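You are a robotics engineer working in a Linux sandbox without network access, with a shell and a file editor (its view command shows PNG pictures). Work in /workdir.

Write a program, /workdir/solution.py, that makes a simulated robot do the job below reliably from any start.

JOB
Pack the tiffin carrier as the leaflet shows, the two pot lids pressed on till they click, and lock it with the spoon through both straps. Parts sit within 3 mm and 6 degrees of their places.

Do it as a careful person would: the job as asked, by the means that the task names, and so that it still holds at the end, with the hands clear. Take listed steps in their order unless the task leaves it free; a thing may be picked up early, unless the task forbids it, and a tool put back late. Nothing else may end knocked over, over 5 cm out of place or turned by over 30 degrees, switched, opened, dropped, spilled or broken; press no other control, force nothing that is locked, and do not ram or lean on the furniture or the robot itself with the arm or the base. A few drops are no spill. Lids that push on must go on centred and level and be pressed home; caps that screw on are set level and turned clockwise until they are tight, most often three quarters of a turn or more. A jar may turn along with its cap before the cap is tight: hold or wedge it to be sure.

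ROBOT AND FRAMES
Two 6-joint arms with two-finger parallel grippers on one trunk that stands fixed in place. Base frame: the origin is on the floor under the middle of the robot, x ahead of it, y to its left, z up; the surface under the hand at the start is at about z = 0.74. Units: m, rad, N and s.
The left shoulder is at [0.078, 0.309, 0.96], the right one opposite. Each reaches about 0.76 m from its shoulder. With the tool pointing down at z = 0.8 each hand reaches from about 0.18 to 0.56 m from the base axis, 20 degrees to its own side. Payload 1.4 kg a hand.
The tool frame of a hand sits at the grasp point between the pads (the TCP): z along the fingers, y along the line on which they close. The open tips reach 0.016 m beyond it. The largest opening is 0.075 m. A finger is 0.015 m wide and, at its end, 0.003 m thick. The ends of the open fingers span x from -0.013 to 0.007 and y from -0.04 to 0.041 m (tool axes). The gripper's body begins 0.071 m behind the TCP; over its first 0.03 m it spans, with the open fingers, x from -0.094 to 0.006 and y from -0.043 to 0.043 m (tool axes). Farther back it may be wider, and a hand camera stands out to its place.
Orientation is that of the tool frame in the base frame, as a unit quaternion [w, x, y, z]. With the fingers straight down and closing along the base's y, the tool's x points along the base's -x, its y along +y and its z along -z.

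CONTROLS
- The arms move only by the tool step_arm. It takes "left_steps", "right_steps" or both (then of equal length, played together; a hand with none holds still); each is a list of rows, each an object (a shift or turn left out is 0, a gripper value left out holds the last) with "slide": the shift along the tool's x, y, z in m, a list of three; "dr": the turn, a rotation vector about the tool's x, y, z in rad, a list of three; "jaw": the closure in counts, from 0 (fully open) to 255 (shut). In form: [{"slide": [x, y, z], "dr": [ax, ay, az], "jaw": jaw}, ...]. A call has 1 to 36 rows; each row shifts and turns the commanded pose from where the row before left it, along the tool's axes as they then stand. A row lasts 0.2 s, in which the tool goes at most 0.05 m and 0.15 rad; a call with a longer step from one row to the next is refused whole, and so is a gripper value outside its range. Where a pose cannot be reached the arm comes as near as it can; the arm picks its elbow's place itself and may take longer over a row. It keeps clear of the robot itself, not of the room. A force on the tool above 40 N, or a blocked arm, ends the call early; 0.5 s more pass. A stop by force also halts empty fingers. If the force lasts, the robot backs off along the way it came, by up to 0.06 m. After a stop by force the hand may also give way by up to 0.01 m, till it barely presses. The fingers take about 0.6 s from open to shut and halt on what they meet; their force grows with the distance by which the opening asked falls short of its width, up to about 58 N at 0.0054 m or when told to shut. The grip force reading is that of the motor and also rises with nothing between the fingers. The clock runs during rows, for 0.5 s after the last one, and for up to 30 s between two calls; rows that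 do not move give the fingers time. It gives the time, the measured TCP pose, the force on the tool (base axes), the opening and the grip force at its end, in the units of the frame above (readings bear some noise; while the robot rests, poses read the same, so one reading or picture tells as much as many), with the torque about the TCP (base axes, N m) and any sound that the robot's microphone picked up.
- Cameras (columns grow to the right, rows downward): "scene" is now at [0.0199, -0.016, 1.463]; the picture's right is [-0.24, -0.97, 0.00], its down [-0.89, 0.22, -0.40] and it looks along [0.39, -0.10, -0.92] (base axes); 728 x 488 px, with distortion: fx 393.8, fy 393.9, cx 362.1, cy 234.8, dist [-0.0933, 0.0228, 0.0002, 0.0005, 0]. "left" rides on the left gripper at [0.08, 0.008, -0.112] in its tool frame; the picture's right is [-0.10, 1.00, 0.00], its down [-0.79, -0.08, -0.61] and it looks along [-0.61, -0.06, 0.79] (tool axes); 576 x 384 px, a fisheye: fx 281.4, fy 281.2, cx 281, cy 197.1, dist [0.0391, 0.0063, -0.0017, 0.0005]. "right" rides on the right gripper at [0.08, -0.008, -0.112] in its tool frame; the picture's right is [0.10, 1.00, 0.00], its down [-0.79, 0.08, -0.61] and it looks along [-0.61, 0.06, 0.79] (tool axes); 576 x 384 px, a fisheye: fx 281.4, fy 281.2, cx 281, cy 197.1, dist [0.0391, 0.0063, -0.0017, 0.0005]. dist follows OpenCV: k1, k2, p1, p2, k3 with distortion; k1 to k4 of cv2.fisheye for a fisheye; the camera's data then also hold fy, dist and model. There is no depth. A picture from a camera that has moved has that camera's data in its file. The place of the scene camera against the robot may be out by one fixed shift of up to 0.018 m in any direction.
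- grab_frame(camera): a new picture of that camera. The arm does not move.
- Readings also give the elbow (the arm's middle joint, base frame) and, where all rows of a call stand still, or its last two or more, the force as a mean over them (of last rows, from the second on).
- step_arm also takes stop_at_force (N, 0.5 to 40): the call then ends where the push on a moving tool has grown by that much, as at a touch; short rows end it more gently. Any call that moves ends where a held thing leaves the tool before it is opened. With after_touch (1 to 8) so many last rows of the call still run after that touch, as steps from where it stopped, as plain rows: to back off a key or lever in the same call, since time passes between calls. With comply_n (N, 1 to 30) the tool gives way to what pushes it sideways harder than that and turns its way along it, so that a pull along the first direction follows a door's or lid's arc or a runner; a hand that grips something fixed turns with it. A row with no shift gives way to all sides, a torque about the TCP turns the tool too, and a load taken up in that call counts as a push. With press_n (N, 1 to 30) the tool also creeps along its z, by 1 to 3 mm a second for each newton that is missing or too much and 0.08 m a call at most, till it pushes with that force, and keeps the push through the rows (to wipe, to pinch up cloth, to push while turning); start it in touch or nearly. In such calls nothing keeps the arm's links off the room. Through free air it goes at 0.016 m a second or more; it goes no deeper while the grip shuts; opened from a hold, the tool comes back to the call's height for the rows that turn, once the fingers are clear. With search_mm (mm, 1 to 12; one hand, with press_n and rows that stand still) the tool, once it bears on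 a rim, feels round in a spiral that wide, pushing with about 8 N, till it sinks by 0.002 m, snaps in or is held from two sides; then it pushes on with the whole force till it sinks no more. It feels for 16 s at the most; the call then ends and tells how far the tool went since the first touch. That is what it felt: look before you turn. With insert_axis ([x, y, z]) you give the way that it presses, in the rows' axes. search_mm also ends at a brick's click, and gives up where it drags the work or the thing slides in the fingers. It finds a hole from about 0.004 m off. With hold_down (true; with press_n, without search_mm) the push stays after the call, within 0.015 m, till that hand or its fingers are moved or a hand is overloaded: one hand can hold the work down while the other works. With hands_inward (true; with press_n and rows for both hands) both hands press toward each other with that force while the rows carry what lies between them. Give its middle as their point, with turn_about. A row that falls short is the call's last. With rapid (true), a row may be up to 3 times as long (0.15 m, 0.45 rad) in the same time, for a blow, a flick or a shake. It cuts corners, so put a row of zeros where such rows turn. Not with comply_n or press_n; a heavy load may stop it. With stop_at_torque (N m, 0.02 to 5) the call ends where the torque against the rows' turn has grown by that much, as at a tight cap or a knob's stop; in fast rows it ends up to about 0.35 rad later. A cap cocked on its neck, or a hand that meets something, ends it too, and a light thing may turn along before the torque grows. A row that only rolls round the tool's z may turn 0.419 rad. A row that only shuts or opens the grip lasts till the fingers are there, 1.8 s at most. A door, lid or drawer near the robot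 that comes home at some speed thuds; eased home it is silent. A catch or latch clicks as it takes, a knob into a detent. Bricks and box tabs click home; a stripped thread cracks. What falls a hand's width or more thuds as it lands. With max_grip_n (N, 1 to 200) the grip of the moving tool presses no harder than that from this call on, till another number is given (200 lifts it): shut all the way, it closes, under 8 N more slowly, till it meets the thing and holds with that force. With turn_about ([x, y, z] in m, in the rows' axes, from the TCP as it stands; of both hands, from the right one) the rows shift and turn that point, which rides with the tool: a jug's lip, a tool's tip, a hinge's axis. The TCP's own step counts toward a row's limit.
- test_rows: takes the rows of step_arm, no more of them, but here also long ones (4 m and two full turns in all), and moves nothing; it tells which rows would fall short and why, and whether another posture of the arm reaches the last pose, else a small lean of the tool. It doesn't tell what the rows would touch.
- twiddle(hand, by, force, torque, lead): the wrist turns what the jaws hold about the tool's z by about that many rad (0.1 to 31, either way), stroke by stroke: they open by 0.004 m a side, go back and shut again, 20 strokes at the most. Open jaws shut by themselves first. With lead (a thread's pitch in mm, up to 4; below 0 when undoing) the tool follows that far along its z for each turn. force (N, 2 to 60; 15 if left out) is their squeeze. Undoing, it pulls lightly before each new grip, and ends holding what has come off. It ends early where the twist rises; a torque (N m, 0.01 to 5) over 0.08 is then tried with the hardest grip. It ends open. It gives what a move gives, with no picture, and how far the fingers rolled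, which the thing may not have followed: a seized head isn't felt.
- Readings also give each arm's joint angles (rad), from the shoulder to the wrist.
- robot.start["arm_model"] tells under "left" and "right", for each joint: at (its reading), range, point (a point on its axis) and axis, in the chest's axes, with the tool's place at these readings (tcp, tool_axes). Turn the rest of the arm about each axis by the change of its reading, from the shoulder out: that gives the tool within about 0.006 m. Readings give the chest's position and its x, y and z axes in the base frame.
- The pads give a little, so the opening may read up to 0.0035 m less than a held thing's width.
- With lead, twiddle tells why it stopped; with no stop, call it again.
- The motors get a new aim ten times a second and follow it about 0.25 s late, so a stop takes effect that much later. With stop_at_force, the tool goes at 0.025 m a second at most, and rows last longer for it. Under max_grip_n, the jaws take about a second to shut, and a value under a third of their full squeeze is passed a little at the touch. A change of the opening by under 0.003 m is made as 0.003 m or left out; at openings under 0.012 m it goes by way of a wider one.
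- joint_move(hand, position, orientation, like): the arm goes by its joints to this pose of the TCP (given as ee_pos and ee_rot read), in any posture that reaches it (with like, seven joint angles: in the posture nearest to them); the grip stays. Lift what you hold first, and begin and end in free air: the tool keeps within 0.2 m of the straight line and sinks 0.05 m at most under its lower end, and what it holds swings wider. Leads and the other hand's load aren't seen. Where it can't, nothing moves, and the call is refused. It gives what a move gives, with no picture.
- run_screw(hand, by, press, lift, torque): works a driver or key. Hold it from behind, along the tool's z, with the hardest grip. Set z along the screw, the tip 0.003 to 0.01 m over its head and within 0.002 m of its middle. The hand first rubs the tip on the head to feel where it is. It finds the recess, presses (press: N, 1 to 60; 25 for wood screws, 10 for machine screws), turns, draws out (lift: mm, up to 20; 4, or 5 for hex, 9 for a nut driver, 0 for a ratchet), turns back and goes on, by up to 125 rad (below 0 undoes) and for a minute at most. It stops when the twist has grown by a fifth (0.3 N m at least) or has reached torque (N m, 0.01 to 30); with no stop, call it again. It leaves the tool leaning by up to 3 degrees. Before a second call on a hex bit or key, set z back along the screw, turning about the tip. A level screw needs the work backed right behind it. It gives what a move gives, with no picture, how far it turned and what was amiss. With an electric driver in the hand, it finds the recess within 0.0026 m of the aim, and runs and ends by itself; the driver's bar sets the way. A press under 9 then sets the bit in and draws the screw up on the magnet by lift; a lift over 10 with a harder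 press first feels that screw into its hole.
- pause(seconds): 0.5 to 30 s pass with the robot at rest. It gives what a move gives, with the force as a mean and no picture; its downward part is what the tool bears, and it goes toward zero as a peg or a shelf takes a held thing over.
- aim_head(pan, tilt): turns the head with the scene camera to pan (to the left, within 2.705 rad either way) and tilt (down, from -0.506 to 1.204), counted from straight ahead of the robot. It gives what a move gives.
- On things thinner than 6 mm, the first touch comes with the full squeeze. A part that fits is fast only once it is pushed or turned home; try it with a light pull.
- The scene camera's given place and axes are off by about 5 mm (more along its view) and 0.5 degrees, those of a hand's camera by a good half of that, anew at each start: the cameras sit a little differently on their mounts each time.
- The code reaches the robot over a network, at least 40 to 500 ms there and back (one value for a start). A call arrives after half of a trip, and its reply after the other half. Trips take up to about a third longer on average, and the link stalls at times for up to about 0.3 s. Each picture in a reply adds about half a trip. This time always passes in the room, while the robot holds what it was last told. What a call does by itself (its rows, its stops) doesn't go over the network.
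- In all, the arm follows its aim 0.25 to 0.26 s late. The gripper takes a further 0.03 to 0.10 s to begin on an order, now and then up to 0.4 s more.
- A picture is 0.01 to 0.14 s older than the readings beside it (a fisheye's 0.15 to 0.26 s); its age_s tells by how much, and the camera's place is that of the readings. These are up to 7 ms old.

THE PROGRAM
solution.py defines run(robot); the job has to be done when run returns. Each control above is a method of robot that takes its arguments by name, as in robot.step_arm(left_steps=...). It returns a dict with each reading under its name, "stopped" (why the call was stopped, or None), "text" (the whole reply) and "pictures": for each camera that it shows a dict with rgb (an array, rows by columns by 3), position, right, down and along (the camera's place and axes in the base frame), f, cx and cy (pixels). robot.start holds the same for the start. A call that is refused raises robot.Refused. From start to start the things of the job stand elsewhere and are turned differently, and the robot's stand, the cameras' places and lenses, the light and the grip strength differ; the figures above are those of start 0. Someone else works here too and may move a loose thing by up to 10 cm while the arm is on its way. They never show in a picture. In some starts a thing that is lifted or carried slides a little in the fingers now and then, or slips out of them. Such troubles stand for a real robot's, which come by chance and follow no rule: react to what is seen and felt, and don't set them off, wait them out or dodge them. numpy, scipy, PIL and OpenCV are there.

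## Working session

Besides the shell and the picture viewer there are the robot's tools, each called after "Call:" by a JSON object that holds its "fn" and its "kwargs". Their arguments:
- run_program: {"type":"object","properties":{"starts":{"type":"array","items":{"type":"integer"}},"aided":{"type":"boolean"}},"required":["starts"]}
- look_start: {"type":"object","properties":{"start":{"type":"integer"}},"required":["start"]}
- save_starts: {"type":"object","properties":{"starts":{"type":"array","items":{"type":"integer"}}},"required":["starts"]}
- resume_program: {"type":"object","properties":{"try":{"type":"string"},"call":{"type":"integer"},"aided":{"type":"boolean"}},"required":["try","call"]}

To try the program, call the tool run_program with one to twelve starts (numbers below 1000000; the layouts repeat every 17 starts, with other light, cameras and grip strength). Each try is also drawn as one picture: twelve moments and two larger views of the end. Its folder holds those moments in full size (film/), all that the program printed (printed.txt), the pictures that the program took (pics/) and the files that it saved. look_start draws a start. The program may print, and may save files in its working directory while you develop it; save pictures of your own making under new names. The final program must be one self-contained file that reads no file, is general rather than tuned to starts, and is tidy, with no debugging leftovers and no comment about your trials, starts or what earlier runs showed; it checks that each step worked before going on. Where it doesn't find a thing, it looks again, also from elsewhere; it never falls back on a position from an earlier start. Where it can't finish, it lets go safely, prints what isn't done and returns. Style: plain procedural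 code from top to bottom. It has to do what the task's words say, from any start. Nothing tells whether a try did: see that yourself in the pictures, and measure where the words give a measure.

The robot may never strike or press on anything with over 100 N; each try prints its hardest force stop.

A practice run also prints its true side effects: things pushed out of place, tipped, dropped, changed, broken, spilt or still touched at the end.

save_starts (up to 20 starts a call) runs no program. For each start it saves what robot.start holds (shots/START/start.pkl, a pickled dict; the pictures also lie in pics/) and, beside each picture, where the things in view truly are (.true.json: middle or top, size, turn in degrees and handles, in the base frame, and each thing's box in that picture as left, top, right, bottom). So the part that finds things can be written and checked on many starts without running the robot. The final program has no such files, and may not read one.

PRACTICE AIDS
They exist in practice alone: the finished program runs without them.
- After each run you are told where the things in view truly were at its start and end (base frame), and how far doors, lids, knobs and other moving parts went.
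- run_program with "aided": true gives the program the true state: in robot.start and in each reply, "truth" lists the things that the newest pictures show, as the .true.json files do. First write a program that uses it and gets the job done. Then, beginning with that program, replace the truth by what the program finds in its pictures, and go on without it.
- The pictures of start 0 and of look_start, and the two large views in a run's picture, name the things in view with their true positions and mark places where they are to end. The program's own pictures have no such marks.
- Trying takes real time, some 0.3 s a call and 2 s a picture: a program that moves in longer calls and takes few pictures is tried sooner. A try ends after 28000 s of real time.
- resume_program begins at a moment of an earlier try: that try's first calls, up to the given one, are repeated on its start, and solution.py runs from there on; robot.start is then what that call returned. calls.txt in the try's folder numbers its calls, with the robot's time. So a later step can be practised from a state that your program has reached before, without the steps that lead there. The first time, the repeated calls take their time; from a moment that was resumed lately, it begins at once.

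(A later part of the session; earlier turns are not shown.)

```bash
cd /workdir; ls; wc -l src/*.py
```

```text
__pycache__
build.sh
core.py
devrun.py
lib0.py
pics
plan6.py
rec.py
resume.json
runs
shots
solution.py
src
start0
tools
view
  184 src/p1_math.py
  246 src/p2_models.py
  495 src/p3_filter.py
  256 src/p4_plan.py
  185 src/p5_move.py
  223 src/p6_find.py
  426 src/p7_work.py
 2015 total
```

```bash
cd /workdir; cat src/p1_math.py src/p2_models.py
```

```text
"""Pack a tiffin carrier with two soft arms.

The leaflet's order: frame, rice tier, inner lid, curry tier, inner lid, chapati tier, inner lid,
empty tier, two pots, their lids, top lid, handle, spoon.

One Kalman filter holds the pose of every part and the errors of the arms and cameras; each picture
updates it by fitting the parts' outlines. Grasps and paths are searched against a model of the
hands. Poses are 4x4 matrices in metres; the shapes of parts and hands are given in millimetres.
"""
import itertools

import cv2
import numpy as np
from scipy.ndimage import binary_erosion
from scipy.sparse.csgraph import dijkstra
from scipy.spatial import ConvexHull
from scipy.spatial.distance import cdist
from scipy.spatial.transform import Rotation

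MM = 0.001
DEG = np.pi / 180
TABLE = 0.74
HANDS = ('left', 'right')
SIDE = {'left': 1, 'right': -1}
OTHER = {'left': 'right', 'right': 'left'}
rng = np.random.default_rng(0)


class Trouble(Exception):
    """A step that did not work out."""


# ---------------------------------------------------------------- poses

def shift(x=0.0, y=0.0, z=0.0):
    x, y, z = np.broadcast_arrays(x, y, z)
    T = np.zeros(x.shape + (4, 4)) + np.eye(4)
    T[..., 0, 3], T[..., 1, 3], T[..., 2, 3] = x, y, z
    return T


def turn(axis, angle):
    i, j = {'x': (1, 2), 'y': (2, 0), 'z': (0, 1)}[axis]
    T = np.zeros(np.shape(angle) + (4, 4)) + np.eye(4)
    T[..., i, i] = T[..., j, j] = np.cos(angle)
    T[..., j, i] = np.sin(angle)
    T[..., i, j] = -np.sin(angle)
    return T


def inverse(T):
    out = np.zeros_like(T)
    out[..., :3, :3] = np.swapaxes(T[..., :3, :3], -1, -2)
    out[..., :3, 3] = -(out[..., :3, :3] @ T[..., :3, 3:])[..., 0]
    out[..., 3, 3] = 1
    return out


def apply(T, points):
    return points @ np.swapaxes(T[..., :3, :3], -1, -2) + T[..., None, :3, 3]


def to_pose(six):
    T = shift(*six[:3])
    T[:3, :3] = cv2.Rodrigues(np.array(six[3:], float))[0]
    return T


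def to_six(T):
    return np.concatenate([T[..., :3, 3], Rotation.from_matrix(T[..., :3, :3]).as_rotvec()], -1)


def adjoint(T):
    """Carries a small motion (shift, turn) from the axes of T to the axes that T is given in."""
    A = np.zeros((6, 6))
    A[:3, :3] = A[3:, 3:] = T[:3, :3]
    A[:3, 3:] = np.cross(T[:3, 3], T[:3, :3].T).T
    return A


def heading(T):
    return np.arctan2(T[..., 1, 0], T[..., 0, 0])


def tilt(T):
    return np.arccos(np.clip(T[..., 2, 2], -1, 1))


def upright(T):
    return shift(*T[:3, 3]) @ turn('z', heading(T))


def wrap(angle, period=2 * np.pi):
    return (angle + period / 2) % period - period / 2


def unit(v):
    return v / (np.linalg.norm(v, axis=-1, keepdims=True) + 1e-12)


def spread(sideways, up, tilt_deg, yaw_deg):
    return np.array([sideways * MM, sideways * MM, up * MM, tilt_deg * DEG, tilt_deg * DEG, yaw_deg * DEG])


def grid(*axes):
    return [g.ravel() for g in np.meshgrid(*axes, indexing='ij')]


# ---------------------------------------------------------------- the arms' geometry

DOWN = np.diag([-1.0, 1.0, -1.0, 1.0])
SHOULDER = {hand: shift(0.06, 0.3 * side, 0.96) for hand, side in SIDE.items()}
UPPER, FORE, CRANK, WRIST = 0.264, np.hypot(0.245, 0.06), np.arctan2(0.06, 0.245), 0.074
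TOOL = shift(-0.044, 0, -0.1663) @ DOWN
PINCH = shift(z=0.009)
MOUNT = {'left': to_pose([0.08, 0.008, -0.112, -0.4967, -0.5478, 1.6014]),
         'right': to_pose([0.08, -0.008, -0.112, -0.5337, -0.4841, 1.4151])}
LOWEST = np.array([-2.0, -1.2, CRANK + 0.35, -1.535, 0.035, -2.059])
HIGHEST = np.array([2.0, 2.05, 3.05, 1.535, 3.106, 2.059])
LINK_MASSES = [(1, 1.3, (0, 0, 0.132)), (2, 1.0, (0.13, 0, 0.05)), (3, 0.45, (0, 0, -0.05)),
               (4, 0.35, (0, 0, -0.03)), (5, 0.75, (-0.02, 0, -0.08))]


def links(hand, q):
    """The frames of the six joints and of the tool, for one or many sets of joint angles."""
    side, square = SIDE[hand], np.pi / 2
    q = np.moveaxis(q, -1, 0)
    steps = [SHOULDER[hand] @ turn('z', -side * q[0]),
             shift(0.02) @ turn('y', q[1]),
             shift(z=UPPER) @ turn('y', q[2] - square),
             shift(0.245, 0, 0.06) @ turn('y', q[3] - square),
             shift(z=-WRIST) @ turn('x', side * (q[4] - square)),
             turn('z', side * q[5]), TOOL]
    return list(itertools.accumulate(steps, np.matmul))


def joint_twists(hand, frames):
    """The motion (shift at the origin, turn) that each joint gives the tool, one row a joint."""
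    signs = np.array([-SIDE[hand], 1, 1, 1, SIDE[hand], SIDE[hand]])[:, None]
    axes = signs * np.stack([F[..., :3, i] for F, i in zip(frames, (2, 1, 1, 1, 0, 2))], -2)
    points = np.stack([F[..., :3, 3] for F in frames[:6]], -2)
    return np.concatenate([np.cross(points, axes), axes], -1)


def torques(twists, point, force):
    wrench = np.concatenate([np.broadcast_to(force, point.shape), np.cross(point, force)], -1)
    return (twists @ wrench[..., None])[..., 0]


def own_weight(frames, twists):
    total = 0
    for link, mass, middle in LINK_MASSES:
        point = apply(frames[link], np.array([middle]))[..., 0, :]
        total = total + torques(twists, point, (0, 0, -9.81 * mass)) * (np.arange(6) <= link)
    return total


def joints_for(hand, T):
    """Joint angles that give the tool's pose; out of reach, the elbow is left straight."""
    side = SIDE[hand]
    wrist = inverse(SHOULDER[hand]) @ T @ inverse(TOOL)
    swing = np.arctan2(wrist[..., 1, 3], wrist[..., 0, 3])
    local = turn('z', -swing) @ wrist
    along = -local[..., :3, 2]
    aside = np.arcsin(np.clip(along[..., 1], -1, 1))
    pitch = np.arctan2(along[..., 0], along[..., 2]) % (2 * np.pi)
    out = local[..., 0, 3] - 0.02 - WRIST * np.sin(pitch)
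    up = local[..., 2, 3] - WRIST * np.cos(pitch)
    bend = np.arccos(np.clip((out ** 2 + up ** 2 - UPPER ** 2 - FORE ** 2) / (2 * UPPER * FORE), -1, 1))
    lift = np.arctan2(out, up) - np.arctan2(FORE * np.sin(bend), UPPER + FORE * np.cos(bend))
    roll = heading(turn('x', -aside) @ turn('y', np.pi - pitch) @ local)
    return np.stack([-side * swing, lift, bend + CRANK, pitch - lift - bend - CRANK,
                     np.pi / 2 + side * aside, side * roll], -1)


def joint_room(q):
    return np.minimum(q - LOWEST, HIGHEST - q).min(-1)


def pointing(yaw, lean):
    """The tool leaning from straight down toward the heading yaw, its closing line level."""
    return turn('z', yaw) @ turn('y', -lean) @ DOWN


# ---------------------------------------------------------------- shapes
# An outline is a list of edge samples, one row each: place, tangent, normal of the face that it
# bounds, the way out of that face, the colour (r, g, b) by which the face exceeds what lies beyond
# it (zeros: unknown), whether it shows only as a silhouette, whether it has to be there, and the
# pixels by which blur moves it outward.

STEEL, DARK, ANY = (1, 0, 0), (-0.45, -0.55, -0.7), (0, 0, 0)
RED, GREEN = (1.4, -1.0, -0.2), (-0.4, 1.7, -1.1)
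STEEL_HUE = (0.4, 0.19)
UP = np.array([0.0, 0.0, 1.0])


def edge(place, tangent, face, outward, colour, silhouette=False, needed=True, blur=0.0):
    columns = [np.broadcast_to(c, place.shape) for c in (place * MM, tangent, face, outward, colour)]
    return np.hstack(columns + [np.tile([silhouette, needed, blur], (len(place), 1))])


def spokes(count):
    angle = (np.arange(count) + 0.5) * 2 * np.pi / count
    return np.c_[np.cos(angle), np.sin(angle), 0 * angle]


def circle_edge(radius, z, colour, y=0, hole=False, **flags):
    out = spokes(int(np.clip(2 * radius, 20, 80)))
    return edge(out * radius + (0, y, z), np.cross(UP, out), UP, -out if hole else out, colour, **flags)


def foot_edge(radius, z, colour, **flags):
    out = spokes(int(np.clip(2 * radius, 20, 80)))
    return edge(out * radius + (0, 0, z), np.cross(UP, out), out, -UP, colour, **flags)


def flank_edges(radius, heights, colour, **flags):
    """The two sides of an upright cylinder, wherever it is seen from."""
    out = np.repeat(spokes(36), len(heights), 0)
    place = out * radius + np.tile(heights, 36)[:, None] * UP
    before, after = apply(turn('z', -5 * DEG), out), apply(turn('z', 5 * DEG), out)
    return np.vstack([edge(place, UP, a, b, colour, True, **flags) for a, b in ((before, after), (after, before))])


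def line_edge(start, end, count, face, outward, colour, **flags):
    start, end = np.array(start, float), np.array(end, float)
    place = start + (np.arange(count)[:, None] + 0.5) / count * (end - start)
    return edge(place, unit(end - start), face, unit(np.array(outward, float)), colour, **flags)


def polygon_edges(corners, z, colour, gap, **flags):
    """A level face: corners counter-clockwise for its outline, clockwise for a hole in it."""
    parts = []
    for a, b in zip(corners, corners[1:]):
        count = max(1, round(np.hypot(b[0] - a[0], b[1] - a[1]) / gap))
        parts.append(line_edge((*a, z), (*b, z), count, UP, (b[1] - a[1], a[0] - b[0], 0), colour, **flags))
    return np.vstack(parts)


def plate_edges(top, thickness):
    """The silhouette of a plate with the given top face, before a background of any brightness."""
    top = top.copy()
    top[:, 12:16] = 0, 0, 0, 1
    foot = moved(top, shift(z=-thickness * MM))
    foot[:, 6:9], foot[:, 9:12] = top[:, 9:12], -UP
    return np.vstack([top, foot])


def moved(edges, T):
    out = edges.copy()
    out[:, :3] = apply(T, edges[:, :3])
    out[:, 3:12] = (edges[:, 3:12].reshape(-1, 3) @ T[:3, :3].T).reshape(-1, 9)
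    return out


def both_ends(edges):
    return np.vstack([edges, moved(edges, turn('z', np.pi))])


def both_sides(edges):
    return np.vstack([edges, moved(edges, np.diag([1.0, -1.0, 1.0, 1.0]))])


def ring_points(radius, heights, gap=9):
    out = spokes(max(8, int(2 * np.pi * radius / gap)))
    return np.vstack([out * radius + (0, 0, z) for z in heights]) * MM


def block_points(xs, ys, zs):
    return np.column_stack(grid(xs, ys, zs)) * MM


def disc_points(radii, z):
    return np.vstack([ring_points(radius, (z,), 6) for radius in radii])


def tier_shape(hue, empty=False):
    lug = polygon_edges([(57.5, 9.85), (65.9, 9.85), (65.9, 12.3), (57.5, 12.3)], 48, STEEL, 1.7, needed=False, blur=0.5)
    return dict(edges=[circle_edge(55.75, 50.7, STEEL, blur=0.73), both_ends(both_sides(lug)),
                       foot_edge(56.1, 5, ANY, needed=False)],
                walls=[(55, 2, 50)], discs=[(55, 3 if empty else 30)], radius=67, height=51,
                points=[ring_points(56, (51, 28), 7), block_points((-65, 65), (-11, 11), (47,))], girth=60,
                hold=(0, 55.2, 42), around=range(-60, 61, 12), facings=(0, 180), thickness=2, spare=9,
                mass=0.15 if empty else 0.3, period=np.pi, patch=disc_points((8, 16, 24, 32), 30), hue=hue)


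def frame_shape():
    strap = []
    for x, face in ((62, (1, 0, 0)), (59, (-1, 0, 0))):
        side = line_edge((x, 8, 15), (x, 8, 218), 24, face, (0, 1, 0), ANY, silhouette=True, needed=False)
        flat = line_edge((x, 8, 15), (x, 8, 218), 24, (0, 1, 0), face, ANY, silhouette=True, needed=False)
        bevel = line_edge((x, 8, 220), (x, 2.5, 228), 3, face, (0, 0.82, 0.57), ANY, silhouette=True, needed=False)
        slot = [line_edge((x, 5.5, 211), (x, 5.5, 215.5), 2, face, (0, -1, 0), ANY, needed=False),
                line_edge((x, 0, 216), (x, 5, 216), 2, face, -UP, ANY, needed=False)]
        strap += [both_ends(both_sides(part)) for part in (side, flat, bevel, *slot)]
    heights = np.r_[np.arange(12, 222, 11), 225]
    return dict(edges=[circle_edge(61.8, 3.3, STEEL, blur=0.23)] + strap, discs=[(56, 8)], radius=62, height=228,
                boxes=[((59.3, -7.5, 3), (61.7, 7.5, 221)), ((-61.7, -7.5, 3), (-59.3, 7.5, 221))],
                points=[ring_points(60, (6,)), block_points((-60.5, 60.5), (-8, 8), heights)],
                girth=62, hold=(60.5, 0, 185), facings=(90, -90), thickness=3, spare=9, mass=0.25, period=np.pi,
                patch=disc_points((20, 40), 3))


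def inner_lid_shape():
    return dict(edges=[circle_edge(52.2, 2.4, STEEL, blur=-0.15), circle_edge(8.9, 13.1, DARK, silhouette=True, blur=-0.35),
                       flank_edges(8.9, (5, 8.5, 12), DARK, blur=-0.15), foot_edge(9.1, 2, DARK, blur=-0.1)],
                walls=[(7.3, 2, 14.5)], discs=[(51, 1.5), (7.3, 14.5)], radius=52, height=15,
                points=[ring_points(50, (2,), 20), ring_points(8, (14,))],
                girth=52, hold=(0, 0, 12), thickness=18, spare=8, mass=0.04, patch=disc_points((30, 42), 2))


def top_lid_shape():
    return dict(edges=[circle_edge(56.1, 8.7, STEEL, blur=0.1), circle_edge(19.2, 20.3, ANY, needed=False),
                       flank_edges(19.2, (13, 17), ANY, needed=False)],
                walls=[(18.8, 9, 20.5)], discs=[(56, 8), (18.8, 20.5)], radius=57, height=21,
                points=[ring_points(56, (9,), 15), ring_points(19.5, (21,))],
                girth=57, hold=(0, 0, 18.5), thickness=38, spare=7, mass=0.08, patch=disc_points((35, 45), 9))


def cup_shape(radius, height, edges, hue, hold, mass):
    return dict(edges=edges, walls=[(radius - 0.7, 0.5, height - 0.5)], discs=[(radius - 0.7, height - 0.5)],
                radius=radius, height=height, points=[ring_points(radius, (height,), 7), block_points([0], [0], [height])],
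                girth=radius, hold=(0, 0, hold), thickness=2 * radius, spare=5, mass=mass, grip=32,
                patch=disc_points((6, 12), height), hue=hue)


def pot_shape(colour, hue):
    """The glossy wall mirrors what is around it; only the rim has the pot's colour for sure."""
    rim = circle_edge(20.3, 26, colour)
    edges = [circle_edge(20.3, 26, colour, silhouette=True), foot_edge(20.3, 26, colour, needed=False),
             flank_edges(19.95, range(4, 25, 4), colour, needed=False)]
    return dict(cup_shape(20.3, 26, edges, hue, 22, 0.035), aloft=np.vstack([rim, moved(rim, turn('z', np.pi / 40))]))


def pot_lid_shape(colour, hue):
    edges = [circle_edge(22.6, 11, colour, silhouette=True), flank_edges(22.7, (2, 5.5, 9), colour, needed=False),
             foot_edge(22.6, 0, colour, needed=False), foot_edge(22.7, 10.8, colour, needed=False)]
    return cup_shape(22.8, 11, edges, hue, 10, 0.006)


def handle_shape():
    lying = shift(z=41 * MM) @ turn('y', np.pi / 2)
    plate = polygon_edges([(0, -15), (69, -15), (69, 15), (0, 15)], 3.4, STEEL, 5, blur=0.1)
    slot = polygon_edges([(57.7, -9), (57.7, 9), (63.2, 9), (63.2, -9), (57.7, -9)], 3.3, STEEL, 5, needed=False)
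    bar = [moved(flank_edges(7.5, np.linspace(-30, 30, 9), DARK, needed=False), lying),
           both_ends(moved(circle_edge(7.5, 35, DARK, silhouette=True, needed=False), lying))]
    return dict(edges=[both_ends(plate), both_ends(slot), *bar],
                aloft=np.vstack([both_ends(plate_edges(plate, 3.2)), both_ends(slot * (np.arange(18) != 12)), *bar]),
                boxes=[((-68, -14, 0.5), (68, 14, 2.3)), ((-34, -6, 35), (34, 6, 47))], radius=71, height=49,
                points=[block_points(np.linspace(-69, 69, 11), (-15, 15), (3,)),
                        block_points(np.linspace(-35, 35, 7), (-5, 5), (47,))],
                girth=18, hold=(0, 0, 39), rolls=range(-24, 25, 12), thickness=15, spare=8, mass=0.08, period=np.pi, sure=0.68,
                patch=block_points((-52, -48, -44, 44, 48, 52), (-10, -5, 0, 5, 10), (3,)))


def spoon_shape():
    angle = np.linspace(-160, 160, 25) * DEG
    bowl = list(zip(71.5 + 21 * np.cos(angle), 14 * np.sin(angle)))
    shaft = [(50, 4), (-85, 4), (-92.5, 2), (-92.5, -2), (-85, -4), (50, -4)]
    bowl, shaft = polygon_edges(bowl, 6, STEEL, 5, blur=0.1), polygon_edges(shaft, 6, STEEL, 4, blur=0.3)
    return dict(edges=[bowl, shaft], aloft=np.vstack([bowl * (np.arange(18) != 12), plate_edges(shaft, 2.5)]),
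                boxes=[((-90, -3, 4), (55, 3, 5.3)), ((57, -9, 3), (86, 9, 5.3))], radius=93, height=6,
                points=[block_points(np.linspace(-92, 92, 15), (0,), (6,)), block_points((71,), (-14, 14), (6,))],
                girth=14, hold=(71.5, 0, 2), facings=(0, 180), rolls=range(-8, 9, 4), thickness=28, spare=7, mass=0.025, period=2 * np.pi,
                creep=np.array([0.3 * MM, 0.05 * MM, 0.3 * MM, 0.3 * DEG, 0.6 * DEG, 0.08 * DEG]),
                raised=10, unsteady=spread(0, 5, 1.2, 0), nose=-90, sure=0.8, patch=block_points(range(60, 85, 4), (-6, -3, 0, 3, 6), (6,)))


def finger_edges(hand):
    """The outline of the open fingers, as the hand's own camera sees it."""
    outer_path = [(7, 11), (7, -11), (7, -16), (7, -34), (7, -51), (7, -54), (7, -60)]
    inner_path = [(-9, 12), (-14, 7), (-20, 0), (-34, -15), (-48, -26)]
    parts = []
    for side, (outer, inner, tip) in zip((SIDE[hand], -SIDE[hand]), FINGER_OUTLINE):
        for path, ys, outward in ((outer_path, outer, side), (inner_path, inner, -side)):
            corners = [np.array((x, side * y, z)) for (x, z), y in zip(path, ys)]
            parts += [line_edge(a, b, int(abs(a[2] - b[2]) / 3), (1, 0, 0), (0, outward, 0), DARK)
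                      for a, b in zip(corners, corners[1:])]
        parts.append(line_edge((5, side * 39, tip), (5, side * 37.5, tip), 2, (1, 0, 0), UP, DARK))
    return np.vstack(parts)


FINGER_OUTLINE = [((40.4, 44.2, 45.7, 53.4, 60.2, 60.3, 60.4), (37.9, 38.0, 38.0, 39.0, 40.4), 16.3),
                  ((40.3, 44.2, 45.8, 53.4, 60.5, 62.0, 62.2), (38.1, 38.1, 38.2, 39.3, 41.1), 16.3)]
TIERS = ('rice tier', 'curry tier', 'chapati tier', 'empty tier')
INNER_LIDS = ('inner lid 1', 'inner lid 2', 'inner lid 3')
SHAPES = {'frame': frame_shape(), 'top lid': top_lid_shape(), 'handle': handle_shape(), 'spoon': spoon_shape(),
          'red pot': pot_shape(RED, (1.42, 0.38)), 'green pot': pot_shape(GREEN, (0.71, 0.84)),
          'red lid': pot_lid_shape(RED, (1.52, 0.23)), 'green lid': pot_lid_shape(GREEN, (0.35, 0.72)),
          'rice tier': tier_shape((0.58, 0.3)), 'curry tier': tier_shape((1.9, 1.33)),
          'chapati tier': tier_shape((1.1, 0.66)), 'empty tier': tier_shape(STEEL_HUE, empty=True),
          **{name: inner_lid_shape() for name in INNER_LIDS}}
SHAPES = {name: dict(shape, edges=np.vstack(shape['edges']), points=np.vstack(shape['points']))
          for name, shape in SHAPES.items()}


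def convex(corners):
    """A convex piece: its bounding planes, and points along its edges."""
    corners = np.array(corners, float)
    planes = np.unique(ConvexHull(corners).equations.round(6), axis=0)
    between = np.array([a + (b - a) * f for a, b in itertools.combinations(corners, 2) for f in (0.33, 0.67)])
    return dict(planes=planes, corners=corners, outline=np.vstack([corners, between]))


def finger_pieces(side):
    sections = [(16, -6, 2.5), (-12, -31, 7), (-30, -53, 15), (-45, -92, 22), (-68, -96, 27)]
    return [convex([(x * MM, side * y * MM, z * MM) for z, back, thick in pair for x in (back, 7) for y in (0, thick)])
            for pair in zip(sections, sections[1:])]


FINGERS = {side: finger_pieces(side) for side in (1, -1)}
PALM = convex(block_points((-96, 7), (-43, 43), (-84, -60)))


def hand_pieces(width):
    """The convex pieces of a gripper, each with its shift along the closing line."""
    return [(PALM, 0.0)] + [(piece, side * width / 2) for side in FINGERS for piece in FINGERS[side]]


def arm_rods(hand, frames):
    """The rest of an arm as rods with round ends: their starts, their ends and their radii."""
    eye = 8 * SIDE[hand]
    rods = [(1, (0, 0, 0), (0, 0, 264), 45), (2, (0, 0, 0), (40, 0, 55), 45), (2, (40, 0, 55), (245, 0, 60), 38),
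            (3, (0, 0, 0), (62, 0, -74), 36), (3, (45, 0, -74), (68, 0, -74), 41),
            (6, (-44, 0, -90), (-44, 0, -180), 30), (6, (-82, 0, -88), (-60, 0, -88), 19),
            (6, (-15, 0, -118), (80, eye, -118), 5), (6, (87, eye, -118), (88, eye, -118), 18)]
    ends = np.stack([apply(frames[link], np.array([a, b]) * MM) for link, a, b, _ in rods], -3)
    return ends[..., 0, :], ends[..., 1, :], np.array([rod[3] for rod in rods]) * MM
```

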